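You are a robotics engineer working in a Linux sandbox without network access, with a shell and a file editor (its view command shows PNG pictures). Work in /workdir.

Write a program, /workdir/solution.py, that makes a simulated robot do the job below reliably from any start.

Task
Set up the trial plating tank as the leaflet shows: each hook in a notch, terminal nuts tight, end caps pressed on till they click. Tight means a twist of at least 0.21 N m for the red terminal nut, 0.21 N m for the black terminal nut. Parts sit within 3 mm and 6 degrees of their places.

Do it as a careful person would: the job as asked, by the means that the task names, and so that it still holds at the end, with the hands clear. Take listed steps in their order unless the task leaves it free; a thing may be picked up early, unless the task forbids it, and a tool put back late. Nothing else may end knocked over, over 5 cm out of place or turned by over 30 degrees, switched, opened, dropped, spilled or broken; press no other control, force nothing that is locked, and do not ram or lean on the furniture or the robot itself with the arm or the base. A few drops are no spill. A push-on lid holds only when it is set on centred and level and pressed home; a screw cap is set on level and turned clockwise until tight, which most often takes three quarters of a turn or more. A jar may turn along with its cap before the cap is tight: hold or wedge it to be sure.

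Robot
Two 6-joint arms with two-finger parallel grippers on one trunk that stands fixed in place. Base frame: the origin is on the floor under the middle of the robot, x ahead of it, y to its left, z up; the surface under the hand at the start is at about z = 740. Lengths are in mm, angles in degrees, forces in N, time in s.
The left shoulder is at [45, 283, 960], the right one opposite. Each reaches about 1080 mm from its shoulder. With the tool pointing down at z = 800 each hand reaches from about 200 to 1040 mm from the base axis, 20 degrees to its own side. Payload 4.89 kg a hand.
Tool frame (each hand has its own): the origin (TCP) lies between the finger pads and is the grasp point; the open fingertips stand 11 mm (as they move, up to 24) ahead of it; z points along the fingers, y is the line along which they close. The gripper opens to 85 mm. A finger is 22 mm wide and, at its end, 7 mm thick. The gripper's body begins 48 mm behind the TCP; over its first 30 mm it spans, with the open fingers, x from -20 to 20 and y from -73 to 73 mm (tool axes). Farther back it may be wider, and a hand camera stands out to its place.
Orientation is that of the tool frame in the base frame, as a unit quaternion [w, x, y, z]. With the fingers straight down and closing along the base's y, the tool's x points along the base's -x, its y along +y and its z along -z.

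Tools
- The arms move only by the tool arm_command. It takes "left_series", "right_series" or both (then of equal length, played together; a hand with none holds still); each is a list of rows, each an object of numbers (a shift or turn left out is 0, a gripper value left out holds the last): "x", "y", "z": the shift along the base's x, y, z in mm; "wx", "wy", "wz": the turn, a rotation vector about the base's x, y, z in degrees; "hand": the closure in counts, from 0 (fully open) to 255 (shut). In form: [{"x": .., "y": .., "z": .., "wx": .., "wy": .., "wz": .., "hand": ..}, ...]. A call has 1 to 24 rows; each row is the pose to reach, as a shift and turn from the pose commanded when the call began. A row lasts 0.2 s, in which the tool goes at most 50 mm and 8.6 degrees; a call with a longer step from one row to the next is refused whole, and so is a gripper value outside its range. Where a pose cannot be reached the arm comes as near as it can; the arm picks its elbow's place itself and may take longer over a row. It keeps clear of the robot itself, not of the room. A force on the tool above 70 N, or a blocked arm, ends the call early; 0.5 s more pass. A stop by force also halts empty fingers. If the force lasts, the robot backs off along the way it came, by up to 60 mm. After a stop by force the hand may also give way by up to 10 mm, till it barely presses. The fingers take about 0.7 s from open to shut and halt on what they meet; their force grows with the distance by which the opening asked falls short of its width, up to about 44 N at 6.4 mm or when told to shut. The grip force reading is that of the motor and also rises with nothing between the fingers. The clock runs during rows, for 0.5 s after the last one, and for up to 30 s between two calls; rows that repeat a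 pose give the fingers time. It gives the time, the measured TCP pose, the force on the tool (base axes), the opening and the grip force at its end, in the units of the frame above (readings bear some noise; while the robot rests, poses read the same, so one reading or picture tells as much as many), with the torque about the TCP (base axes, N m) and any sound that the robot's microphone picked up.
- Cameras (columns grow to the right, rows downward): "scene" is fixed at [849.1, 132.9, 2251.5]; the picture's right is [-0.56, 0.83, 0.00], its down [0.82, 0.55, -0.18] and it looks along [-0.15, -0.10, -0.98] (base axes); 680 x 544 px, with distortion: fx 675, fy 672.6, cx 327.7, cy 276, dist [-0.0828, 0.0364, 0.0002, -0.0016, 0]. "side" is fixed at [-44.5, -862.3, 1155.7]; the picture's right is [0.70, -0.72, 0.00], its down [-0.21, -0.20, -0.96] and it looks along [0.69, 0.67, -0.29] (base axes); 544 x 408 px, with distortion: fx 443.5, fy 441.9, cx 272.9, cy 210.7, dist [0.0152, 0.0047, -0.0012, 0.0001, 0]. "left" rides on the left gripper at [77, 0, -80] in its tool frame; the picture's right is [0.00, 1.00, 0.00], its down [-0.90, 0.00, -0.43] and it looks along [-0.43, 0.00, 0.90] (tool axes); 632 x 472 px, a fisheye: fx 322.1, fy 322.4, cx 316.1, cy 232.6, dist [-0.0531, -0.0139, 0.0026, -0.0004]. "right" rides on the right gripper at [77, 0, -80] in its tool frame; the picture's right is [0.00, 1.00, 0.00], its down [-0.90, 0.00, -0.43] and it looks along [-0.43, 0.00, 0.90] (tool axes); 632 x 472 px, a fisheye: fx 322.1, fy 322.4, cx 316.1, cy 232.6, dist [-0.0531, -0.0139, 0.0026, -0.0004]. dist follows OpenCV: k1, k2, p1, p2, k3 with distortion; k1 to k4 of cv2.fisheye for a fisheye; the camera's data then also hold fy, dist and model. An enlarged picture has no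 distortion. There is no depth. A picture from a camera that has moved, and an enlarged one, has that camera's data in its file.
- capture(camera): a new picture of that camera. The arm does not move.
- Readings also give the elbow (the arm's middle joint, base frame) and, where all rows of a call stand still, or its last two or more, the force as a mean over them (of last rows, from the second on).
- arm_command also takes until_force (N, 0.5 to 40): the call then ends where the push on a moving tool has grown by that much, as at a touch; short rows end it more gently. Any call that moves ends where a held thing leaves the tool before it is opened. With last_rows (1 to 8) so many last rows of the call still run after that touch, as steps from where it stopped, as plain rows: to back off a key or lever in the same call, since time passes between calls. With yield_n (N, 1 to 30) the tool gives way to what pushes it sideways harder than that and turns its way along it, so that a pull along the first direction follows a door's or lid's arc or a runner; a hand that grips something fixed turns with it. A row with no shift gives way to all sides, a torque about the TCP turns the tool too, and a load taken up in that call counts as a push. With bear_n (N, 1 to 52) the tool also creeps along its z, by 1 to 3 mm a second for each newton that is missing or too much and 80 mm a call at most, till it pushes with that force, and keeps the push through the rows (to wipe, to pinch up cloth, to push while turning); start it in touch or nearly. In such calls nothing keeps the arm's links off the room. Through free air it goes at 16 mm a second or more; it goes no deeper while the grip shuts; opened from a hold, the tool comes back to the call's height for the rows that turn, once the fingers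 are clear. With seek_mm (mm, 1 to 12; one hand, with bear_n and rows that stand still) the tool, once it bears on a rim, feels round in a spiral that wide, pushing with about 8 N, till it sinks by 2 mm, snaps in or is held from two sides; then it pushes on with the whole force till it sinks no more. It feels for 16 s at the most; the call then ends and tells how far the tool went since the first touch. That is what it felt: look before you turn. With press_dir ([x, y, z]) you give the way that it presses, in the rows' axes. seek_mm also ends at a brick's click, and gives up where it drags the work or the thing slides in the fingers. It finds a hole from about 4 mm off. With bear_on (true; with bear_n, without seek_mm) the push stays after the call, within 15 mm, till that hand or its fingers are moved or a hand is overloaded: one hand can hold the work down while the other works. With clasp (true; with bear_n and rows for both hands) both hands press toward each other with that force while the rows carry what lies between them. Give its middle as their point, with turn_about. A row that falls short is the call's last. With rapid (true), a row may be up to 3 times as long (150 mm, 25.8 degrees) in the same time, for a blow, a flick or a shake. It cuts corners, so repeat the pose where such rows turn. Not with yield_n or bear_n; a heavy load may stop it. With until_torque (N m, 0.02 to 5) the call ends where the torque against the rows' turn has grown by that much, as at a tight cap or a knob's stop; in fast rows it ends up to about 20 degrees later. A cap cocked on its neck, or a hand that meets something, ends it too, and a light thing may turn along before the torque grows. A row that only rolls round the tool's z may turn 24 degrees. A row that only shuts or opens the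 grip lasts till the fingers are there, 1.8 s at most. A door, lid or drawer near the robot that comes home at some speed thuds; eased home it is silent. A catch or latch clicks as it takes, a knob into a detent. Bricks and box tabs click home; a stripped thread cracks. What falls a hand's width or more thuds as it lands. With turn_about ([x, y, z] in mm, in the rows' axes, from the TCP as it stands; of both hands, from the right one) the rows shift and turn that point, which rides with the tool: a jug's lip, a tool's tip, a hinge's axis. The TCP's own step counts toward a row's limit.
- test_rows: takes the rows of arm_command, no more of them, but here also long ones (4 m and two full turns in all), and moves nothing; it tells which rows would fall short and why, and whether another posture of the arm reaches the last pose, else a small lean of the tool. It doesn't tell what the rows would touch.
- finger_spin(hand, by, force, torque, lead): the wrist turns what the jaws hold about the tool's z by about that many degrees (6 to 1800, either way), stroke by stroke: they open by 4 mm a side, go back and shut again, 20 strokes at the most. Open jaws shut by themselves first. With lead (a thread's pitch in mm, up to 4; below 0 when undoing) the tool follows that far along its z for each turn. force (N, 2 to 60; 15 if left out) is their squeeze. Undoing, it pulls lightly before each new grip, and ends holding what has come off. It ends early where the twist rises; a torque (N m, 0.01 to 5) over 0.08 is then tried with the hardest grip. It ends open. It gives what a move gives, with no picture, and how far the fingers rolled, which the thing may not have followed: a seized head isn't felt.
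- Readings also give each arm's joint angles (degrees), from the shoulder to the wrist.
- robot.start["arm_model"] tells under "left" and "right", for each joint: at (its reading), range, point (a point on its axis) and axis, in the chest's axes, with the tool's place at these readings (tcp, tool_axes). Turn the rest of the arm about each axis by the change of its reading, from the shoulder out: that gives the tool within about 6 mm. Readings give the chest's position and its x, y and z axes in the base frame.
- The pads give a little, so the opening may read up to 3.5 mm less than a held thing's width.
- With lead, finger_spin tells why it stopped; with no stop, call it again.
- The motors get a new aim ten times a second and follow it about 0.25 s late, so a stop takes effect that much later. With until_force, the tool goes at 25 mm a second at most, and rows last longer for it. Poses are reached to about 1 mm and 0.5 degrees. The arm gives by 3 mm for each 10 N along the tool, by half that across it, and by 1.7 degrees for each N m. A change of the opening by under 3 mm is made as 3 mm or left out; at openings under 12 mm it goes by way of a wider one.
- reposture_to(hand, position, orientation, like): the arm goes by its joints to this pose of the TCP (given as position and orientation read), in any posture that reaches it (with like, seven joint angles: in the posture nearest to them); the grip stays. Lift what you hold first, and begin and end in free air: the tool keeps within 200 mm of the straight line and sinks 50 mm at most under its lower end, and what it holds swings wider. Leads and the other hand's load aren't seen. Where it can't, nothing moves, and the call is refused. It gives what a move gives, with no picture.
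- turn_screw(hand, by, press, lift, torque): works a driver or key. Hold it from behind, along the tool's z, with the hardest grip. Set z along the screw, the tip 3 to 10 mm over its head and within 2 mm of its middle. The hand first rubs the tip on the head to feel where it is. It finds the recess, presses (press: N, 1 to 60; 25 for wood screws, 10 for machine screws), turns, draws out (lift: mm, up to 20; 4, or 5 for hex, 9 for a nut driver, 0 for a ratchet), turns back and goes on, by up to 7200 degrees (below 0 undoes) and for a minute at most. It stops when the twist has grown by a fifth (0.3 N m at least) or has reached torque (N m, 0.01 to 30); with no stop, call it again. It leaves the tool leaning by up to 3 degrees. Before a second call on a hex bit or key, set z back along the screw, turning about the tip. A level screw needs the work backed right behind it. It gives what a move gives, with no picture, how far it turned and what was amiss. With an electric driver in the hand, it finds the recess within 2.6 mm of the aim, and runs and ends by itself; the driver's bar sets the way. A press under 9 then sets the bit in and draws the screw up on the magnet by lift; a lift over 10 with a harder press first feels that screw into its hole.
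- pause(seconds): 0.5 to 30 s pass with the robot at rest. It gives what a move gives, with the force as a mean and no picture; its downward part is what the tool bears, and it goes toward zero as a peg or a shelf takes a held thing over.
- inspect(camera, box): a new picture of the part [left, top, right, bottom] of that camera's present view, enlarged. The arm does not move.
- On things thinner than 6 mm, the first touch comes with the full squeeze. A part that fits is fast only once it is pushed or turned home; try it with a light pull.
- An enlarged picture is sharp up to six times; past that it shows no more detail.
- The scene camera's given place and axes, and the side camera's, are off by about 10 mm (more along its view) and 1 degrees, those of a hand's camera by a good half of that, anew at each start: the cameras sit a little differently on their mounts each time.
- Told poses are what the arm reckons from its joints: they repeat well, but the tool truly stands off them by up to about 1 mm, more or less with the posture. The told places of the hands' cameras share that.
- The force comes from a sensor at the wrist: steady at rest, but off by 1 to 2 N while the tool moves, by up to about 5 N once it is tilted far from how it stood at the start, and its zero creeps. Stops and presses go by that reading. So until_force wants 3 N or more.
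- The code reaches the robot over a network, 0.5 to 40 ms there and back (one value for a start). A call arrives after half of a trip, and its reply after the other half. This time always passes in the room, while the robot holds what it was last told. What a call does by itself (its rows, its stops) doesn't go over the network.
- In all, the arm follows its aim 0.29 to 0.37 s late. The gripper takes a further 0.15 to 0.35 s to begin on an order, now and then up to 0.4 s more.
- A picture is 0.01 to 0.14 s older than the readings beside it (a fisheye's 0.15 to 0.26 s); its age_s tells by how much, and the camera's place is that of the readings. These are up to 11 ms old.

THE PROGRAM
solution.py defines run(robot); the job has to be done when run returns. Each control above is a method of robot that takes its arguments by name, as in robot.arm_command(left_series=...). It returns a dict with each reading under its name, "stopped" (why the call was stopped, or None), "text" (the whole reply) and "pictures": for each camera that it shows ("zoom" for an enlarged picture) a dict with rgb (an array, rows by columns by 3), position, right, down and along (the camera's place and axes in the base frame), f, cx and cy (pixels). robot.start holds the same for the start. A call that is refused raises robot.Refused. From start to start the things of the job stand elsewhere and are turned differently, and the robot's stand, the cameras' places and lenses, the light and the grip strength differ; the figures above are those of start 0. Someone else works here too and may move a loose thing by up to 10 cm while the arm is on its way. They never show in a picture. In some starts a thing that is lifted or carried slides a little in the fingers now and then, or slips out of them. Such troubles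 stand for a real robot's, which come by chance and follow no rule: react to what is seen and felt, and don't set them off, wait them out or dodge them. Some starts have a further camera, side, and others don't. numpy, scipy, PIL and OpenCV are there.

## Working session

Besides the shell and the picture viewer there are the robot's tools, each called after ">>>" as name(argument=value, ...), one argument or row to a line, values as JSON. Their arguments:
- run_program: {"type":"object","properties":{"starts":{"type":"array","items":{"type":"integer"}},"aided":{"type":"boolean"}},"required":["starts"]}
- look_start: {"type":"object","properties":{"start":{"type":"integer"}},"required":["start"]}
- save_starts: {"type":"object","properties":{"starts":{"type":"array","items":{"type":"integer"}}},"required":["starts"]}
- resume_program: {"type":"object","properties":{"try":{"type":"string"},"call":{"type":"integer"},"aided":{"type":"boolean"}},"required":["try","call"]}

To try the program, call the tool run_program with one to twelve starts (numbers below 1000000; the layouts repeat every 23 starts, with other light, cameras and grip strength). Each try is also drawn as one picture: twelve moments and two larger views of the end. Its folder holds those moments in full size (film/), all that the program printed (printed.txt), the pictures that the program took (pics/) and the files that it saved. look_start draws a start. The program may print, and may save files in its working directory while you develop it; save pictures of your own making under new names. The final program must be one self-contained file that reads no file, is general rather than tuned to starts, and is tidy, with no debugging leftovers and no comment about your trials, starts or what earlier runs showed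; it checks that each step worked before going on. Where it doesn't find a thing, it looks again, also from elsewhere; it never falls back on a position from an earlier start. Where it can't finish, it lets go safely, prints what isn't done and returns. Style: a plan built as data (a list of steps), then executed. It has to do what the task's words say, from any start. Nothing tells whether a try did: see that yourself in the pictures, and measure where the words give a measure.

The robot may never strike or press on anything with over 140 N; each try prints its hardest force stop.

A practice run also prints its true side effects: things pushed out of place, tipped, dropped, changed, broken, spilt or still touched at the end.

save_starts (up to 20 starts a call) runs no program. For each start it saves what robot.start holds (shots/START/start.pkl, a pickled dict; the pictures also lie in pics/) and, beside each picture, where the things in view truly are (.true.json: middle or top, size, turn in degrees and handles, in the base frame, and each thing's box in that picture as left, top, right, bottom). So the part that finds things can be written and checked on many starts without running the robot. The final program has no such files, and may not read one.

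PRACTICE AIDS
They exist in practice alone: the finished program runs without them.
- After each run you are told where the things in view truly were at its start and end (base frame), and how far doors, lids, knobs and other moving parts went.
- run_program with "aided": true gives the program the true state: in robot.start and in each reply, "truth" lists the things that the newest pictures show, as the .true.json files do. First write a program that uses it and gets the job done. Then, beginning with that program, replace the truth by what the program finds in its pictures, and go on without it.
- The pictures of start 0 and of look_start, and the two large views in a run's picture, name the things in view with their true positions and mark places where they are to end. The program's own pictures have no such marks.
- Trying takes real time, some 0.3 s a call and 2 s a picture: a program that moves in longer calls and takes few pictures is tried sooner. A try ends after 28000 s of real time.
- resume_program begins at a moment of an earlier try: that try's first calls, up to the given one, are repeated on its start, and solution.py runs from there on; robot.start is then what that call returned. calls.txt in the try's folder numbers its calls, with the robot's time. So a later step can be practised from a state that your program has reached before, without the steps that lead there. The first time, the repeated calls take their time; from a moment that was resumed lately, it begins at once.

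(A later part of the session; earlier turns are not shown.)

>>> run_program(
  starts=[0,1,2,3,4,5,7,8],
)

```text
start 0: the program ran to its end; ended at 2250 s after 915 calls; force stops 0; side effects: none; picture: runs/021_start0/film.png
truly, at the start (base frame, mm): trial tank middle [613.0, -80.0, 811.0], turned 164.0 degrees; anode bar middle [657.0, 115.0, 761.0], turned 4.0 degrees; nickel anode middle [704.0, -585.0, 745.0], turned 16.0 degrees; nickel anode middle [797.0, -400.0, 750.0], turned -27.0 degrees; cathode bar middle [651.0, 382.0, 747.0], turned 175.0 degrees; brass test panel middle [486.0, -242.0, 744.0], turned 143.0 degrees; brass test panel middle [742.0, -289.0, 752.0], turned -88.0 degrees; brass test panel middle [477.0, -428.0, 744.0], turned 84.0 degrees; anode bar middle [654.0, 157.0, 761.0], turned 4.0 degrees; nickel anode middle [615.0, -500.0, 745.0], turned 51.0 degrees; nickel anode middle [736.0, -419.0, 753.0], turned -169.0 degrees; immersion heater middle [714.0, 291.0, 820.0], turned -86.0 degrees; stem thermometer middle [725.0, 228.0, 757.0], turned 51.0 degrees; air pipe middle [656.0, 287.0, 817.0], turned -86.0 degrees; red terminal nut middle [605.0, -284.0, 751.0], turned 76.0 degrees; end cap middle [414.0, -170.0, 749.0], turned 114.0 degrees
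truly, at the end (base frame, mm): trial tank middle [613.0, -79.0, 811.0], turned 164.0 degrees; anode bar middle [606.0, -104.0, 870.0], turned 163.0 degrees; nickel anode middle [672.0, -19.0, 828.0], turned 164.0 degrees; nickel anode middle [567.0, -92.0, 828.0], turned 163.0 degrees; cathode bar middle [620.0, -56.0, 870.0], turned 164.0 degrees; brass test panel middle [678.0, -72.0, 828.0], turned 164.0 degrees; brass test panel middle [562.0, -38.0, 828.0], turned 164.0 degrees; brass test panel middle [619.0, -55.0, 828.0], turned 164.0 degrees; anode bar middle [634.0, -8.0, 870.0], turned 164.0 degrees; nickel anode middle [595.0, 4.0, 828.0], turned 164.0 degrees; nickel anode middle [645.0, -115.0, 828.0], turned 163.0 degrees; immersion heater middle [657.0, -175.0, 833.0], turned 164.0 degrees; stem thermometer middle [590.0, -155.0, 822.0], turned -33.0 degrees; air pipe middle [523.0, -135.0, 830.0], turned -172.0 degrees; red terminal nut middle [513.0, 27.0, 884.0], turned -32.0 degrees; end cap middle [725.0, -139.0, 882.0], turned -132.0 degrees
The tank is set up.
1237 87 915 181

start 1: the program ran to its end; ended at 2705 s after 1247 calls; force stops 0; side effects: none; picture: runs/021_start1/film.png
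truly, at the start (base frame, mm): trial tank middle [621.0, -178.0, 811.0], turned -93.0 degrees; anode bar middle [661.0, 22.0, 761.0], turned 8.0 degrees; nickel anode middle [768.0, -178.0, 745.0], turned -11.0 degrees; nickel anode middle [507.0, -483.0, 745.0], turned 153.0 degrees; cathode bar middle [649.0, 105.0, 761.0], turned 8.0 degrees; brass test panel middle [467.0, -106.0, 761.0], turned -99.0 degrees; brass test panel middle [745.0, -472.0, 750.0], turned -129.0 degrees; brass test panel middle [522.0, -407.0, 752.0], turned 78.0 degrees; anode bar middle [655.0, 64.0, 761.0], turned 8.0 degrees; nickel anode middle [764.0, -362.0, 779.0], turned -93.0 degrees; nickel anode middle [699.0, -401.0, 750.0], turned -100.0 degrees; immersion heater middle [624.0, 236.0, 820.0], turned -80.0 degrees; stem thermometer middle [716.0, 343.0, 762.0], turned -50.0 degrees; air pipe middle [567.0, 226.0, 817.0], turned -80.0 degrees; red terminal nut middle [442.0, -287.0, 751.0], turned 117.0 degrees; end cap middle [397.0, -133.0, 749.0], turned -99.0 degrees
truly, at the end (base frame, mm): trial tank middle [607.0, -177.0, 811.0], turned -92.0 degrees; anode bar middle [632.0, -179.0, 870.0], turned 88.0 degrees; nickel anode middle [631.0, -218.0, 828.0], turned -92.0 degrees; nickel anode middle [534.0, -135.0, 828.0], turned -92.0 degrees; cathode bar middle [582.0, -176.0, 870.0], turned 88.0 degrees; brass test panel middle [584.0, -117.0, 828.0], turned -92.0 degrees; brass test panel middle [582.0, -176.0, 828.0], turned -92.0 degrees; brass test panel middle [579.0, -236.0, 828.0], turned -93.0 degrees; anode bar middle [532.0, -174.0, 870.0], turned 88.0 degrees; nickel anode middle [531.0, -214.0, 828.0], turned -93.0 degrees; nickel anode middle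 [634.0, -138.0, 828.0], turned -92.0 degrees; immersion heater middle [688.0, -111.0, 833.0], turned -90.0 degrees; stem thermometer middle [686.0, -180.0, 822.0], turned 120.0 degrees; air pipe middle [683.0, -250.0, 830.0], turned 81.0 degrees; red terminal nut middle [528.0, -299.0, 884.0], turned 159.0 degrees; end cap middle [537.0, -50.0, 882.0], turned -49.0 degrees
The tank is set up.
1463 120 1247 240

start 2: the program ran to its end; ended at 1002 s after 467 calls; force stops 0; side effects: pt knob is still touched; picture: runs/021_start2/film.png
truly, at the start (base frame, mm): trial tank middle [662.0, -75.0, 811.0], turned -90.0 degrees; anode bar middle [632.0, 137.0, 761.0], turned 5.0 degrees; nickel anode middle [822.0, -252.0, 787.0], turned 90.0 degrees; nickel anode middle [879.0, -381.0, 752.0], turned -134.0 degrees; cathode bar middle [624.0, 221.0, 761.0], turned 5.0 degrees; brass test panel middle [553.0, -451.0, 744.0], turned -77.0 degrees; brass test panel middle [663.0, -319.0, 747.0], turned -7.0 degrees; brass test panel middle [875.0, -485.0, 744.0], turned 105.0 degrees; anode bar middle [637.0, 378.0, 747.0], turned -170.0 degrees; nickel anode middle [617.0, -416.0, 745.0], turned -139.0 degrees; nickel anode middle [801.0, -414.0, 754.0], turned 162.0 degrees; immersion heater middle [753.0, 300.0, 820.0], turned -90.0 degrees; stem thermometer middle [637.0, 300.0, 808.0], turned -90.0 degrees; air pipe middle [695.0, 300.0, 817.0], turned -90.0 degrees; red terminal nut middle [473.0, -111.0, 751.0], turned -59.0 degrees; end cap middle [423.0, -145.0, 749.0], turned 25.0 degrees
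truly, at the end (base frame, mm): trial tank middle [662.0, -75.0, 811.0], turned -90.0 degrees; anode bar middle [587.0, -75.0, 870.0], turned -90.0 degrees; nickel anode middle [822.0, -252.0, 787.0], turned 90.0 degrees; nickel anode middle [879.0, -381.0, 752.0], turned -134.0 degrees; cathode bar middle [637.0, -76.0, 870.0], turned -90.0 degrees; brass test panel middle [553.0, -451.0, 744.0], turned -77.0 degrees; brass test panel middle [664.0, -319.0, 747.0], turned -7.0 degrees; brass test panel middle [875.0, -485.0, 744.0], turned 105.0 degrees; anode bar middle [687.0, -75.0, 870.0], turned 89.0 degrees; nickel anode middle [400.0, 25.0, 745.0], turned 51.0 degrees; nickel anode middle [801.0, -414.0, 754.0], turned 162.0 degrees; immersion heater middle [741.0, -6.0, 833.0], turned -91.0 degrees; stem thermometer middle [741.0, -75.0, 822.0], turned -97.0 degrees; air pipe middle [740.0, -146.0, 830.0], turned -134.0 degrees; red terminal nut middle [587.0, -200.0, 884.0], turned 58.0 degrees; end cap middle [423.0, -145.0, 749.0], turned 25.0 degrees
Stopped early: black nut: the right arm did not get there (None).
Not done: black nut, back red nut, front end cap, middle end cap, back end cap, panel at -60 mm, panel at 0 mm, panel at 60 mm, front anode at -40 mm, front anode at 40 mm, back anode at -40 mm, back anode at 40 mm.
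545 57 467 77

start 3: the program ran to its end; ended at 3073 s after 1412 calls; force stops 0; side effects: none; picture: runs/021_start3/film.png
truly, at the start (base frame, mm): trial tank middle [583.0, 51.0, 811.0], turned -4.0 degrees; anode bar middle [720.0, 207.0, 761.0], turned -2.0 degrees; nickel anode middle [588.0, -171.0, 745.0], turned -158.0 degrees; nickel anode middle [539.0, -198.0, 745.0], turned -29.0 degrees; cathode bar middle [721.0, 320.0, 747.0], turned -2.0 degrees; brass test panel middle [585.0, -415.0, 744.0], turned -45.0 degrees; brass test panel middle [867.0, -409.0, 754.0], turned 49.0 degrees; brass test panel middle [552.0, -304.0, 744.0], turned 117.0 degrees; anode bar middle [575.0, 267.0, 757.0], turned 177.0 degrees; nickel anode middle [739.0, -466.0, 745.0], turned 11.0 degrees; nickel anode middle [733.0, -399.0, 745.0], turned 98.0 degrees; immersion heater middle [702.0, 398.0, 820.0], turned -87.0 degrees; stem thermometer middle [765.0, 522.0, 796.0], turned 124.0 degrees; air pipe middle [645.0, 394.0, 817.0], turned -87.0 degrees; red terminal nut middle [389.0, -35.0, 751.0], turned 60.0 degrees; end cap middle [495.0, -64.0, 749.0], turned 158.0 degrees
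truly, at the end (base frame, mm): trial tank middle [586.0, 52.0, 811.0], turned -6.0 degrees; anode bar middle [588.0, 78.0, 870.0], turned 174.0 degrees; nickel anode middle [588.0, -171.0, 745.0], turned -158.0 degrees; nickel anode middle [426.0, -222.0, 745.0], turned 50.0 degrees; cathode bar middle [584.0, 27.0, 870.0], turned -6.0 degrees; brass test panel middle [584.0, 26.0, 828.0], turned -6.0 degrees; brass test panel middle [643.0, 21.0, 828.0], turned -6.0 degrees; brass test panel middle [525.0, 33.0, 828.0], turned -6.0 degrees; anode bar middle [576.0, -34.0, 870.0], turned 168.0 degrees; nickel anode middle [739.0, -466.0, 745.0], turned 11.0 degrees; nickel anode middle [733.0, -399.0, 745.0], turned 98.0 degrees; immersion heater middle [524.0, 138.0, 833.0], turned 169.0 degrees; stem thermometer middle [594.0, 131.0, 822.0], turned 16.0 degrees; air pipe middle [664.0, 124.0, 830.0], turned -117.0 degrees; red terminal nut middle [713.0, 65.0, 884.0], turned -105.0 degrees; end cap middle [464.0, 90.0, 882.0], turned -137.0 degrees
Stopped early: front anode at -40 mm: the tank was not found again.
Not done: front anode at -40 mm, front anode at 40 mm, back anode at -40 mm, back anode at 40 mm.
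1703 166 1404 320

start 4: the program ran to its end; ended at 2577 s after 1156 calls; force stops 0; side effects: none; picture: runs/021_start4/film.png
truly, at the start (base frame, mm): trial tank middle [650.0, -12.0, 811.0], turned -87.0 degrees; anode bar middle [572.0, 171.0, 758.0], turned -178.0 degrees; nickel anode middle [483.0, -395.0, 745.0], turned -99.0 degrees; nickel anode middle [830.0, -361.0, 745.0], turned -26.0 degrees; cathode bar middle [729.0, 289.0, 747.0], turned 179.0 degrees; brass test panel middle [506.0, -188.0, 744.0], turned 40.0 degrees; brass test panel middle [529.0, -299.0, 744.0], turned 120.0 degrees; brass test panel middle [420.0, -130.0, 754.0], turned -101.0 degrees; anode bar middle [702.0, 218.0, 761.0], turned 0.0 degrees; nickel anode middle [598.0, -361.0, 745.0], turned -3.0 degrees; nickel anode middle [720.0, -237.0, 751.0], turned 78.0 degrees; immersion heater middle [737.0, 366.0, 820.0], turned -92.0 degrees; stem thermometer middle [858.0, 462.0, 796.0], turned 67.0 degrees; air pipe middle [679.0, 368.0, 817.0], turned -92.0 degrees; red terminal nut middle [527.0, 58.0, 753.0], turned 55.0 degrees; end cap middle [564.0, -226.0, 749.0], turned 4.0 degrees
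truly, at the end (base frame, mm): trial tank middle [650.0, -12.0, 811.0], turned -87.0 degrees; anode bar middle [676.0, -10.0, 870.0], turned -87.0 degrees; nickel anode middle [674.0, 29.0, 828.0], turned -87.0 degrees; nickel anode middle [573.0, 23.0, 828.0], turned -87.0 degrees; cathode bar middle [626.0, -13.0, 870.0], turned -87.0 degrees; brass test panel middle [626.0, -14.0, 828.0], turned -87.0 degrees; brass test panel middle [624.0, 46.0, 828.0], turned -87.0 degrees; brass test panel middle [629.0, -73.0, 828.0], turned -87.0 degrees; anode bar middle [576.0, -16.0, 870.0], turned -87.0 degrees; nickel anode middle [578.0, -56.0, 828.0], turned -87.0 degrees; nickel anode middle [678.0, -51.0, 828.0], turned -87.0 degrees; immersion heater middle [725.0, 63.0, 833.0], turned -84.0 degrees; stem thermometer middle [729.0, -7.0, 822.0], turned 61.0 degrees; air pipe middle [733.0, -77.0, 830.0], turned 90.0 degrees; red terminal nut middle [682.0, -135.0, 884.0], turned -165.0 degrees; end cap middle [669.0, 115.0, 882.0], turned 5.0 degrees
The tank is set up.
1343 117 1156 224

start 5: the program ran to its end; ended at 2008 s after 787 calls; force stops 0; side effects: none; picture: runs/021_start5/film.png
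truly, at the start (base frame, mm): trial tank middle [626.0, -68.0, 811.0], turned -91.0 degrees; anode bar middle [461.0, -3.0, 747.0], turned 96.0 degrees; nickel anode middle [800.0, -487.0, 745.0], turned 12.0 degrees; nickel anode middle [724.0, -545.0, 745.0], turned 68.0 degrees; cathode bar middle [676.0, 218.0, 761.0], turned -4.0 degrees; brass test panel middle [382.0, -375.0, 744.0], turned -47.0 degrees; brass test panel middle [598.0, -306.0, 747.0], turned -167.0 degrees; brass test panel middle [810.0, -323.0, 744.0], turned 100.0 degrees; anode bar middle [673.0, 176.0, 761.0], turned -4.0 degrees; nickel anode middle [559.0, -372.0, 745.0], turned -179.0 degrees; nickel anode middle [444.0, -260.0, 745.0], turned -164.0 degrees; immersion heater middle [659.0, 329.0, 820.0], turned -101.0 degrees; stem thermometer middle [776.0, 315.0, 750.0], turned 32.0 degrees; air pipe middle [602.0, 340.0, 817.0], turned -101.0 degrees; red terminal nut middle [463.0, -194.0, 751.0], turned 93.0 degrees; end cap middle [388.0, -177.0, 749.0], turned 74.0 degrees
truly, at the end (base frame, mm): trial tank middle [626.0, -68.0, 811.0], turned -91.0 degrees; anode bar middle [652.0, -69.0, 870.0], turned 89.0 degrees; nickel anode middle [550.0, -108.0, 828.0], turned -91.0 degrees; nickel anode middle [652.0, -29.0, 828.0], turned -90.0 degrees; cathode bar middle [601.0, -68.0, 870.0], turned -91.0 degrees; brass test panel middle [602.0, -7.0, 828.0], turned -91.0 degrees; brass test panel middle [599.0, -129.0, 828.0], turned -91.0 degrees; brass test panel middle [601.0, -68.0, 828.0], turned -90.0 degrees; anode bar middle [551.0, -67.0, 870.0], turned -91.0 degrees; nickel anode middle [651.0, -109.0, 828.0], turned -91.0 degrees; nickel anode middle [552.0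, -26.0, 828.0], turned -91.0 degrees; immersion heater middle [706.0, 1.0, 833.0], turned -129.0 degrees; stem thermometer middle [705.0, -69.0, 822.0], turned 56.0 degrees; air pipe middle [703.0, -139.0, 830.0], turned -28.0 degrees; red terminal nut middle [549.0, -192.0, 884.0], turned 72.0 degrees; end cap middle [599.0, -193.0, 882.0], turned 109.0 degrees
The tank is set up.
1085 62 787 148

start 7: the program ran to its end; ended at 1959 s after 835 calls; force stops 0; side effects: none; picture: runs/021_start7/film.png
truly, at the start (base frame, mm): trial tank middle [736.0, -118.0, 811.0], turned -88.0 degrees; anode bar middle [732.0, 72.0, 761.0], turned 2.0 degrees; nickel anode middle [766.0, -601.0, 745.0], turned -49.0 degrees; nickel anode middle [707.0, -374.0, 750.0], turned 126.0 degrees; cathode bar middle [729.0, 156.0, 761.0], turned 2.0 degrees; brass test panel middle [532.0, -474.0, 744.0], turned -108.0 degrees; brass test panel middle [564.0, -232.0, 744.0], turned 67.0 degrees; brass test panel middle [876.0, -324.0, 744.0], turned -164.0 degrees; anode bar middle [731.0, 114.0, 761.0], turned 2.0 degrees; nickel anode middle [767.0, -422.0, 751.0], turned 88.0 degrees; nickel anode middle [872.0, -476.0, 745.0], turned 163.0 degrees; immersion heater middle [785.0, 249.0, 820.0], turned -103.0 degrees; stem thermometer middle [673.0, 334.0, 750.0], turned 107.0 degrees; air pipe middle [729.0, 262.0, 817.0], turned -103.0 degrees; red terminal nut middle [485.0, -158.0, 751.0], turned -97.0 degrees; end cap middle [660.0, -303.0, 749.0], turned 6.0 degrees
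truly, at the end (base frame, mm): trial tank middle [734.0, -120.0, 811.0], turned -88.0 degrees; anode bar middle [760.0, -120.0, 870.0], turned 92.0 degrees; nickel anode middle [766.0, -601.0, 745.0], turned -49.0 degrees; nickel anode middle [707.0, -374.0, 750.0], turned 126.0 degrees; cathode bar middle [710.0, -121.0, 870.0], turned 91.0 degrees; brass test panel middle [532.0, -474.0, 744.0], turned -108.0 degrees; brass test panel middle [564.0, -232.0, 744.0], turned 67.0 degrees; brass test panel middle [876.0, -324.0, 744.0], turned -164.0 degrees; anode bar middle [660.0, -122.0, 870.0], turned 92.0 degrees; nickel anode middle [767.0, -422.0, 751.0], turned 88.0 degrees; nickel anode middle [872.0, -476.0, 745.0], turned 163.0 degrees; immersion heater middle [811.0, -49.0, 833.0], turned 91.0 degrees; stem thermometer middle [813.0, -119.0, 822.0], turned 89.0 degrees; air pipe middle [815.0, -189.0, 830.0], turned -73.0 degrees; red terminal nut middle [663.0, -247.0, 884.0], turned 25.0 degrees; end cap middle [713.0, -246.0, 884.0], turned 40.0 degrees
Stopped early: middle end cap: the cap did not come free.
Not done: middle end cap, back end cap, panel at -60 mm, panel at 0 mm, panel at 60 mm, front anode at -40 mm, front anode at 40 mm, back anode at -40 mm, back anode at 40 mm.
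1106 128 835 148

start 8: the program ran to its end; ended at 2238 s after 894 calls; force stops 0; side effects: none; picture: runs/021_start8/film.png
truly, at the start (base frame, mm): trial tank middle [560.0, -61.0, 811.0], turned -94.0 degrees; anode bar middle [685.0, 128.0, 761.0], turned 0.0 degrees; nickel anode middle [744.0, -199.0, 745.0], turned 68.0 degrees; nickel anode middle [522.0, -436.0, 745.0], turned -99.0 degrees; cathode bar middle [798.0, 262.0, 747.0], turned -7.0 degrees; brass test panel middle [728.0, -568.0, 744.0], turned -14.0 degrees; brass test panel middle [789.0, -77.0, 744.0], turned 63.0 degrees; brass test panel middle [433.0, -307.0, 744.0], turned -123.0 degrees; anode bar middle [644.0, 168.0, 761.0], turned 177.0 degrees; nickel anode middle [618.0, -471.0, 745.0], turned 112.0 degrees; nickel anode middle [851.0, -379.0, 754.0], turned -148.0 degrees; immersion heater middle [705.0, 339.0, 820.0], turned -80.0 degrees; stem thermometer middle [432.0, 390.0, 796.0], turned 52.0 degrees; air pipe middle [648.0, 329.0, 817.0], turned -80.0 degrees; red terminal nut middle [621.0, -292.0, 751.0], turned 67.0 degrees; end cap middle [488.0, -238.0, 749.0], turned 97.0 degrees
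truly, at the end (base frame, mm): trial tank middle [557.0, -58.0, 811.0], turned -92.0 degrees; anode bar middle [583.0, -60.0, 870.0], turned 87.0 degrees; nickel anode middle [744.0, -199.0, 745.0], turned 68.0 degrees; nickel anode middle [522.0, -436.0, 745.0], turned -99.0 degrees; cathode bar middle [533.0, -58.0, 870.0], turned -93.0 degrees; brass test panel middle [728.0, -568.0, 744.0], turned -14.0 degrees; brass test panel middle [789.0, -77.0, 744.0], turned 63.0 degrees; brass test panel middle [433.0, -307.0, 744.0], turned -123.0 degrees; anode bar middle [483.0, -55.0, 870.0], turned 88.0 degrees; nickel anode middle [618.0, -471.0, 745.0], turned 112.0 degrees; nickel anode middle [851.0, -379.0, 754.0], turned -148.0 degrees; immersion heater middle [639.0, 9.0, 833.0], turned -94.0 degrees; stem thermometer middle [636.0, -61.0, 822.0], turned 65.0 degrees; air pipe middle [633.0, -131.0, 830.0], turned 97.0 degrees; red terminal nut middle [577.0, -184.0, 884.0], turned 103.0 degrees; end cap middle [589.0, 66.0, 884.0], turned 150.0 degrees
Stopped early: back end cap: the cap did not come free.
Not done: back end cap, panel at -60 mm, panel at 0 mm, panel at 60 mm, front anode at -40 mm, front anode at 40 mm, back anode at -40 mm, back anode at 40 mm.
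1468 343 894 154
```

```bash
cd /workdir; ls; wc -l src/*; cat w/o1.txt | tail -40
```

```text
cache
pics
runs
shots
solution.py
src
src_ctx4
start0
w
   129 src/00_head.py
   149 src/10_shape.py
    81 src/15_models.py
   161 src/20_fit.py
    78 src/30_world.py
   334 src/40_arm.py
   158 src/50_lines.py
   293 src/55_detect.py
   236 src/60_scout.py
   454 src/70_grips.py
    71 src/75_room.py
   122 src/78_inspect.py
   329 src/80_work.py
    43 src/90_job.py
  2638 total
6 spsssKssrssssKsprpRrpppRrrrrrrrLp< 511s k6 k7 rack[-3, -110]c14 rack[-160, 4]c15 17:c9 17:c11 17:c13 17:c15 17:c17
12 ssssssssssssprspprsRsKp< 99s rack[-160, -4]c16 k11
13 spssssssrssrrsRrspprpprprprp< 106s 10:c12 rack[-8, -160]c12
14 spssspssssssprpKpppprp 57s k8
15 spsspssssssssrpRKpsspp< 59s rack[0, -60]c13 k10
16 spsspssrssssssppppRKpKp< 38s rack[0, -60]c10 k7 k8
17 spsssssssssssprpppKpKp 79s k9 k10
18 ssssssssrssssspKppprpp 38s k7
19 sssssssssssspsprprsrpTp< 89s tank[11, 59]c10
20 sssssssssssNrsspNNrppppTrs< 98s k8 k6 k6 tank[-110, -2]c12
21 s?sssssssssrsppppspp 52s 
22 ssssssssTrssssppKppspKp< 80s tank[1, 160]c17 k9 k11
0 spssssssssssppsppKpRp< 46s k10 rack[-60, -1]c9
1 spssssssrsssrssspprppTKp< 56s tank[-60, 3]c12 k8
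2 sssssssrpssssppKpsprpKp 40s 7:c13 k9 k9
3 spsssrssssssrspspprprpp 51s 5:c9
4 spssssssrssssppppspKp 39s 8:c10 k8
5 ssssssssrrrrrrrrLsssppKppppKp 92s 8:c12 8:c12 8:c14 8:c16 8:c18 8:c20 8:c22 8:c24 k9 k7
7 ssssspssssrsKspprppprprp 34s k7
8 spsspsssssrsrsppspspKp 42s k7
9 spssspsssssrsspssppKp 38s k6
10 ssssssssrssssprpKpsrppp 27s 8:c9 k8
11 spssssssssrsKspKsKpssprp 46s 10:c12 k7 k10 k10
```

```bash
cd /workdir; cat src/00_head.py src/10_shape.py src/15_models.py
```

```text
"""Set up the trial plating tank as its leaflet shows.

The hand cameras calibrate themselves on a survey of the bench. Edges seen from several sides are
raised to 3-D lines, and models of the parts and fixtures are fitted to them. A list of steps then
takes each part to its seat: look, choose a grip that suits both ends (by way of the bench or the
other hand where none does), carry, seat by feel, and look again to check.

Lengths are in mm, angles in degrees, forces in N. A pose is a 4 x 4 matrix in the base frame.
"""
import itertools
from contextlib import contextmanager, suppress
from dataclasses import dataclass, field, replace
from functools import cache, cached_property

import cv2
import numpy as np
from scipy.sparse.csgraph import dijkstra
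from scipy.spatial import cKDTree
from scipy.spatial.distance import cdist
from scipy.spatial.transform import Rotation

HANDS = ("right", "left")
EX, EY, EZ = np.eye(3)


class Setback(Exception):
    """A move or a check did not work out; the step may be tried again."""


class Impasse(Exception):
    """The job cannot be carried further."""


# ---------------------------------------------------------------------------------------------
# Poses
# ---------------------------------------------------------------------------------------------

def dot(a, b):
    return np.einsum("...i,...i", a, b)


def cross(a, b):
    a, b = np.asarray(a), np.asarray(b)
    return a[..., [1, 2, 0]] * b[..., [2, 0, 1]] - a[..., [2, 0, 1]] * b[..., [1, 2, 0]]


def norm(v):
    return np.sqrt(dot(v, v))


def unit(v):
    v = np.asarray(v, float)
    return v / np.maximum(norm(v), 1e-12)[..., None]


def pose(rotation=None, position=(0, 0, 0)):
    rotation = np.eye(3) if rotation is None else np.asarray(rotation, float)
    position = np.asarray(position, float)
    out = np.zeros(np.broadcast_shapes(rotation.shape[:-2], position.shape[:-1]) + (4, 4))
    out[..., :3, :3], out[..., :3, 3], out[..., 3, 3] = rotation, position, 1
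    return out


def shift(x=0.0, y=0.0, z=0.0):
    return pose(None, (x, y, z))


def turn(axis, degrees):
    """Turn (or turns, for an array of angles) about an axis through the origin."""
    vectors = np.multiply.outer(np.radians(degrees), unit(axis))
    matrices = Rotation.from_rotvec(vectors.reshape(-1, 3)).as_matrix()
    return pose(matrices.reshape(vectors.shape[:-1] + (3, 3)))


def inverse(T):
    R = np.swapaxes(T[..., :3, :3], -1, -2)
    return pose(R, -(R @ T[..., :3, 3:])[..., 0])


def apply(T, points):
    return np.asarray(points, float) @ np.swapaxes(T[..., :3, :3], -1, -2) + (
        T[..., None, :3, 3] if T.ndim > 2 else T[:3, 3])


def moved(T, by):
    return pose(T[..., :3, :3], T[..., :3, 3] + by)


def rotvec(R):
    return np.degrees(Rotation.from_matrix(R).as_rotvec())


def frame(z, x):
    """Rotation whose z axis is z and whose x axis is as near to x as can be."""
    z = unit(z)
    y = unit(cross(z, x))
    return np.stack([cross(y, z), y, z + 0 * y], axis=-1)


def heading(T):
    return np.degrees(np.arctan2(T[1, 0], T[0, 0]))


def bearing(degrees):
    a = np.radians(degrees)
    return np.stack([np.cos(a), np.sin(a), 0 * a], axis=-1)


def angle_between(a, b):
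    return np.degrees(np.arccos(np.clip(dot(unit(a), unit(b)), -1, 1)))


def differ(A, B):
    """How far apart two poses are: the shift and the turn."""
    return norm(A[:3, 3] - B[:3, 3]), norm(rotvec(A[:3, :3] @ B[:3, :3].T))


def alike(A, B, distance=3.0, angle=4.0):
    return bool(np.less(differ(A, B), (distance, angle)).all())


def between(A, B, step=8.0, step_angle=4.0):
    """Poses along the straight way from A to B, without A."""
    d, w = B[:3, 3] - A[:3, 3], rotvec(B[:3, :3] @ A[:3, :3].T)
    n = int(max(1, np.ceil(norm(d) / step), np.ceil(norm(w) / step_angle)))
    s = np.arange(1, n + 1)[:, None] / n
    return pose(Rotation.from_rotvec(np.radians(w) * s).as_matrix() @ A[:3, :3], A[:3, 3] + d * s)


# ---------------------------------------------------------------------------------------------
# Shapes: unions of boxes and of turned profiles along the local z axis
# ---------------------------------------------------------------------------------------------

def box(x, y, z):
    """Box from three spans; a single number is a half width."""
    return np.array([(-s, s) if np.isscalar(s) else sorted(s) for s in (x, y, z)], float).T


def rectangle(x, y, z):
    (x0, y0, _), (x1, y1, _) = box(x, y, 0)
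    corners = [(x0, y0, z), (x1, y0, z), (x1, y1, z), (x0, y1, z)]
    return [(corners[i - 1], corners[i]) for i in range(4)]


def spread(low, high, pitch):
    n = max(1, int(round((high - low) / pitch)))
    return low + (np.arange(n) + 0.5) * (high - low) / n


class Shape:
    """boxes and rounds (x, y, [(z, radius), ...]) are solid; marks and rings (x, y, z, radius)
    are further edges on their faces; glass is solid too, but shows no edges worth following.
    A fit must find edges both above and below the height of the neck."""

    def __init__(self, boxes=(), rounds=(), marks=(), rings=(), glass=(), pitch=3.0, grain=2.5, neck=-1.0):
        self.neck = neck
        self.boxes = np.array(list(boxes) + list(glass)).reshape(-1, 2, 3)
        self.drums = np.array([(x, y, z0, z1, min(r0, r1), max(r0, r1)) for x, y, profile in rounds
                               for (z0, r0), (z1, r1) in zip(profile, profile[1:]) if z1 > z0]).reshape(-1, 6)
        lines = [np.array(m, float) for m in marks] + [e for b in boxes for e in self._real_edges(b)]
        self.lines = np.array(lines).reshape(-1, 2, 3)
        samples = [(a + unit(b - a) * s, unit(b - a)) for a, b in self.lines if norm(b - a) > 2.5
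                   for s in spread(0.7, norm(b - a) - 0.7, pitch)]
        circles = list(rings) + [(x, y, z, r) for x, y, profile in rounds for z, r in profile if r > 1.6]
        for x, y, z, r in circles:
            samples += [((x, y, z) + r * bearing(a), bearing(a + 90))
                        for a in spread(0, 360, min(30, np.degrees(pitch / r)))]
        self.points, self.tangents = np.array(samples).reshape(-1, 2, 3).transpose(1, 0, 2)
        self.flanks = np.array([(x, y, z, np.interp(z, (z0, z1), (r0, r1))) for x, y, profile in rounds
                                for (z0, r0), (z1, r1) in zip(profile, profile[1:]) if z1 - z0 > 4 * abs(r1 - r0) + 2
                                for z in spread(z0 + 0.5, z1 - 0.5, min(pitch, 3))]).reshape(-1, 4)
        hull = [box((x - r, x + r), (y - r, y + r), (z0, z1)) for x, y, z0, z1, _, r in self.drums]
        corners = np.array(list(self.boxes) + hull).reshape(-1, 3)
        self.bounds = np.array([corners.min(0), corners.max(0)])
        self.middle, self.radius = self.bounds.mean(0), norm(self.bounds[1] - self.bounds[0]) / 2
        self.cores = np.array([np.average(b, 0, (1 - s, s)) for b in self.boxes for s in (0.35, 0.65)] + [
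            (x + dx, y, (z0 + z1) / 2) for x, y, z0, z1, r, _ in self.drums if r > 8.5 for dx in (-r / 3, r / 3)])
        self.skin, self.sparse_skin = self.surface(grain), self.surface(3 * grain)

    def _real_edges(self, b):
        """The stretches of a box's edges along which the whole shape has a corner."""
        for axis in range(3):
            u, v = (axis + 1) % 3, (axis + 2) % 3
            cuts = np.unique(np.clip(self.boxes[:, :, axis], b[0, axis], b[1, axis]))
            for i, j in itertools.product((0, 1), repeat=2):
                line = np.zeros((len(cuts), 3))
                line[:, axis], line[:, u], line[:, v] = cuts, b[i, u], b[j, v]
                filled = sum(self.distance((line[1:] + line[:-1]) / 2 + np.eye(3)[u] * du + np.eye(3)[v] * dv) < 0
                             for du in (-0.1, 0.1) for dv in (-0.1, 0.1))
                flips = np.nonzero(np.diff(np.r_[0, filled % 2, 0]))[0]
                yield from (line[[start, stop]] for start, stop in flips.reshape(-1, 2))

    def surface(self, grain):
        """Points over the surface, about four grains apart."""
        points = []
        for b in self.boxes:
            steps = [np.linspace(lo, hi, 2 + int((hi - lo) / (4 * grain))) for lo, hi in b.T]
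            grid = np.array(list(itertools.product(*steps)))
            points += list(grid[((grid == b[0]) | (grid == b[1])).any(1)])
        for x, y, z0, z1, _, r in self.drums:
            points += [(x, y, z) + r * bearing(a) for z in np.linspace(z0, z1, 2 + int((z1 - z0) / (3 * grain)))
                       for a in range(0, 360, 30 if r > 8 else 90)]
        return np.array(points)

    def distance(self, points):
        """Signed distance of points (in the shape's frame) from its surface."""
        p = np.asarray(points, np.float32)
        x, y, z = p[..., 0], p[..., 1], p[..., 2]
        best = np.full(p.shape[:-1], 1e6, np.float32)
        gaps = [[np.abs(v - float(lo + hi) / 2) - float(hi - lo) / 2 for v, lo, hi in zip((x, y, z), *b)]
                for b in self.boxes]
        gaps += [[np.hypot(x - cx, y - cy) - r, np.abs(z - (z0 + z1) / 2) - (z1 - z0) / 2]
                 for cx, cy, z0, z1, _, r in self.drums.tolist()]
        for gap in gaps:
            outside = np.sqrt(sum(np.maximum(g, 0) ** 2 for g in gap))
            best = np.minimum(best, outside + np.minimum(np.maximum.reduce(gap), 0))
        return best

    def hides(self, points, eye, inset=0.25):
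        """Which sight lines from the points to the eye (both in the shape's frame) cross the shape."""
        d = eye - points
        d[np.abs(d) < 1e-9] = 1e-9
        hidden = np.zeros(len(points), bool)
        if len(self.boxes):
            start, way = np.ascontiguousarray(points.T)[:, None], np.ascontiguousarray(d.T)[:, None]
            a, b = ((self.boxes[:, end].T[..., None] + inward - start) / way for end, inward in enumerate((inset, -inset)))
            enter, leave = np.minimum(a, b).max(0), np.maximum(a, b).min(0)
            hidden |= (np.maximum(enter, 0) < np.minimum(leave, 1)).any(0)
        if len(self.drums):
            x, y, z0, z1, r, _ = self.drums.T[:, :, None]
            a, b = (z0 + 0.1 - points[:, 2]) / d[:, 2], (z1 - 0.1 - points[:, 2]) / d[:, 2]
            enter, leave = np.maximum(np.minimum(a, b), 0), np.minimum(np.maximum(a, b), 1)
            px, py = points[:, 0] - x, points[:, 1] - y
            t = np.clip(-(px * d[:, 0] + py * d[:, 1]) / (d[:, 0] ** 2 + d[:, 1] ** 2), enter, leave)
            hidden |= ((enter < leave) & (np.hypot(px + t * d[:, 0], py + t * d[:, 1]) < r - inset)).any(0)
        return hidden

    def outline(self, eye):
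        """Points and tangents of the edges that an eye (in the shape's frame) sees."""
        points, tangents = self.points, self.tangents
        if len(self.flanks):
            axis, r = self.flanks[:, :3], self.flanks[:, 3:]
            toward = (eye - axis) * (1, 1, 0)
            c = np.minimum(r / np.maximum(norm(toward), 1e-6)[:, None], 1)
            near, side = axis + unit(toward) * r * c, cross(EZ, unit(toward)) * r * np.sqrt(1 - c * c)
            points = np.vstack([points, near + side, near - side])
            tangents = np.vstack([tangents, np.tile(EZ, (2 * len(axis), 1))])
        seen = ~self.hides(points, eye) & (np.abs(dot(unit(eye - points), tangents)) < 0.96)
        return points[seen], tangents[seen]


@dataclass(eq=False)
class Thing:
    """score tells how well it was seen, seat is the step that it has done, failed lists the holds
    that did not work, rests counts how often it was put down, and home is where a fixture stood
    before it was slid aside."""
    kind: str
    shape: Shape
    pose: np.ndarray
    score: float = 0.0
    seat: object = None
    confirmed: bool = False
    failed: list = field(default_factory=list)
    rests: int = 0
    home: np.ndarray = None

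    @property
    def middle(self):
        return self.pose[:3, :3] @ self.shape.middle + self.pose[:3, 3]

    @property
    def skin(self):
        return apply(self.pose, self.shape.skin)

    def distance(self, points):
        return self.shape.distance(apply(inverse(self.pose), np.reshape(points, (-1, 3))))


# ---------------------------------------------------------------------------------------------
# The things of the job. In the tank's frame the red terminals are at +x, the instruments at +y.
# ---------------------------------------------------------------------------------------------

BENCH = 740.0
DECK, POST_TOP, POST_X, HOLE_Y = 123.0, 142.0, 125.0, 78.8
FRONT_Y, MIDDLE_Y, BACK_Y = -74.3, -24.3, 25.7
BAR_END, NOTCH = 9.7, 8.5
SIDES = (-1, 1)


def turned(*profile, more=(), **options):
    return Shape(rounds=[(0, 0, list(profile)), *more], pitch=2.0, **options)


def bar_shape(ridges):
    ends = [box((s * 112.6, s * 137), 10, (0, BAR_END)) for s in SIDES]
    return Shape([box(112.6, 6.6, (0, NOTCH)), *ends, *(box(span, 6.6, (NOTCH, 15)) for span in ridges)],
                 rings=[(s * POST_X, 0, BAR_END, 4.4) for s in SIDES])


def hanger_shape(thickness):
    """The origin is the middle of the hook's roof; the plate hangs on the +y side."""
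    plate = box(19, (9.8 - thickness / 2, 9.8 + thickness / 2), (-103.5, -35.5))
    return Shape([box(10, 11.7, (0, 12)), box(10, (7.7, 11.7), (-35.5, 0)), box(10, (-11.7, -7.7), (-14.5, 0)), plate],
                 pitch=2.5, grain=1.6, neck=-35)


def finger_reach(opening):
    """How far the fingertips stand ahead of the TCP."""
    return np.sqrt(57.0 ** 2 - (opening / 2 - 5) ** 2) - 32.5


@cache
def finger_shape(opening):
    h, tip = opening / 2, finger_reach(opening)
    return Shape([box(11, (s * h, s * (h + 7)), (tip - 37.5, tip)) for s in SIDES], [(0, 0, [(-300, 39), (-90, 39)])],
                 glass=[box(7, (s * (h + 7), s * (h + 13.5)), (tip - 45, tip - 6)) for s in SIDES]
                 + [box(20, (s * min(h, 12), s * 68), (-90, tip - 39)) for s in SIDES], grain=20)


SHAPES = {
    "tank": Shape(
        [*(box((s * 107, s * 145), (-104.3, 57.6), (115, DECK)) for s in SIDES),
         box(145, (57.6, 104.7), (115, DECK)), box(107, (-104.3, -98.5), (115, 118.6))],
        [(s * POST_X, y, [(DECK, 3.9), (POST_TOP - 1.8, 3.9), (POST_TOP, 2.95)])
         for s in SIDES for y in (FRONT_Y, MIDDLE_Y, BACK_Y)],
        [line for s, y in ((1, FRONT_Y), (-1, MIDDLE_Y), (1, BACK_Y))
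         for line in rectangle((s * 109.3, s * 143.1), (y - 20, y + 20), DECK)],
        [(-70, HOLE_Y, DECK, 7.8), (0, HOLE_Y, DECK, 3.9), (70, HOLE_Y, DECK, 8.7)],
        [box(124.5, (-104.3, 99), (0, 12)), box(124.5, (-104.3, -98.5), (12, 115)), box(124.5, (92, 99), (12, 115)),
         *(box((s * 118, s * 124.5), (-98.5, 92), (12, 115)) for s in SIDES)], grain=20),
    "rack": Shape([box(118, 54, (0, 7.7)), *(box((s * 108, s * 118), 45, (7.7, 114.5)) for s in SIDES),
                   *(box(108, (s * 26, s * 40), (104.5, 114.5)) for s in SIDES)], pitch=5, grain=20),
    "stand": Shape([box(32, 94.7, (0, 7.7)), box(20, 94.7, (102.5, 110.2)),
                    *(box(20, (s * 87, s * 94.7), (7.7, 102.5)) for s in SIDES)], pitch=5, grain=20),
    "shelf": Shape([box((0, 200), 215, (86, 99)), *(box((0, 200), (s * 201, s * 215), (0, 86)) for s in SIDES)],
                   glass=[box((225, 400), 2000, (0, 1500)), box((90, 225), 212, (99, 230))], pitch=8, grain=900),
    "leaflet": Shape(glass=[box((0, 12), 212, (-4, 304))], marks=rectangle(0, 210, 300), grain=900),
    "heater": turned((-98, 3.4), (-91.5, 6.8), (0, 6.8), (0, 13), (27.6, 13), (29.6, 11),
                     more=[(s * 5, 0, [(29.6, 1.65), (37.7, 1.65)]) for s in SIDES]),
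    "thermometer": turned((-99, 1.5), (-94.5, 2.95), (0, 2.95), (0, 16), (14.2, 16)),
    "air pipe": turned((-98.5, 4), (-94.3, 7.6), (-80, 7.6), (-77.5, 3.9), (0, 3.9), (0, 12), (15.7, 12), (17.8, 10),
                       (17.8, 4), (31.4, 3)),
    "anode bar": bar_shape([(-99, -52), (-27.8, 27.8), (52, 99)]),
    "cathode bar": bar_shape([(-99, -72), (-47.8, -12), (12, 47.8), (72, 99)]),
    "red nut": turned((0, 8), (5.1, 8), (5.1, 13.6), (13.6, 13.6), (21.1, 13.6), (22, 12.8)),
    "cap": turned((0, 9), (14.8, 9), (18.1, 6)),
    "panel": hanger_shape(2),
    "anode": hanger_shape(4),
}
SHAPES["black nut"] = SHAPES["red nut"]
LEAFLET_ON_SHELF = shift(5, 0, 103) @ turn(EY, 30.2)
FIXTURES = ("tank", "shelf", "rack", "stand")
INSTRUMENTS, BARS = ("heater", "thermometer", "air pipe"), ("anode bar", "cathode bar")
NUTS, HANGERS = ("red nut", "black nut"), ("panel", "anode")
SMALL = NUTS + ("cap",)
STOCK = {"tank": 1, "shelf": 1, "rack": 1, "stand": 1, "heater": 1, "air pipe": 1, "anode bar": 2, "cathode bar": 1,
         "panel": 3, "anode": 4, "red nut": 2, "black nut": 1, "thermometer": 1, "cap": 3}
```

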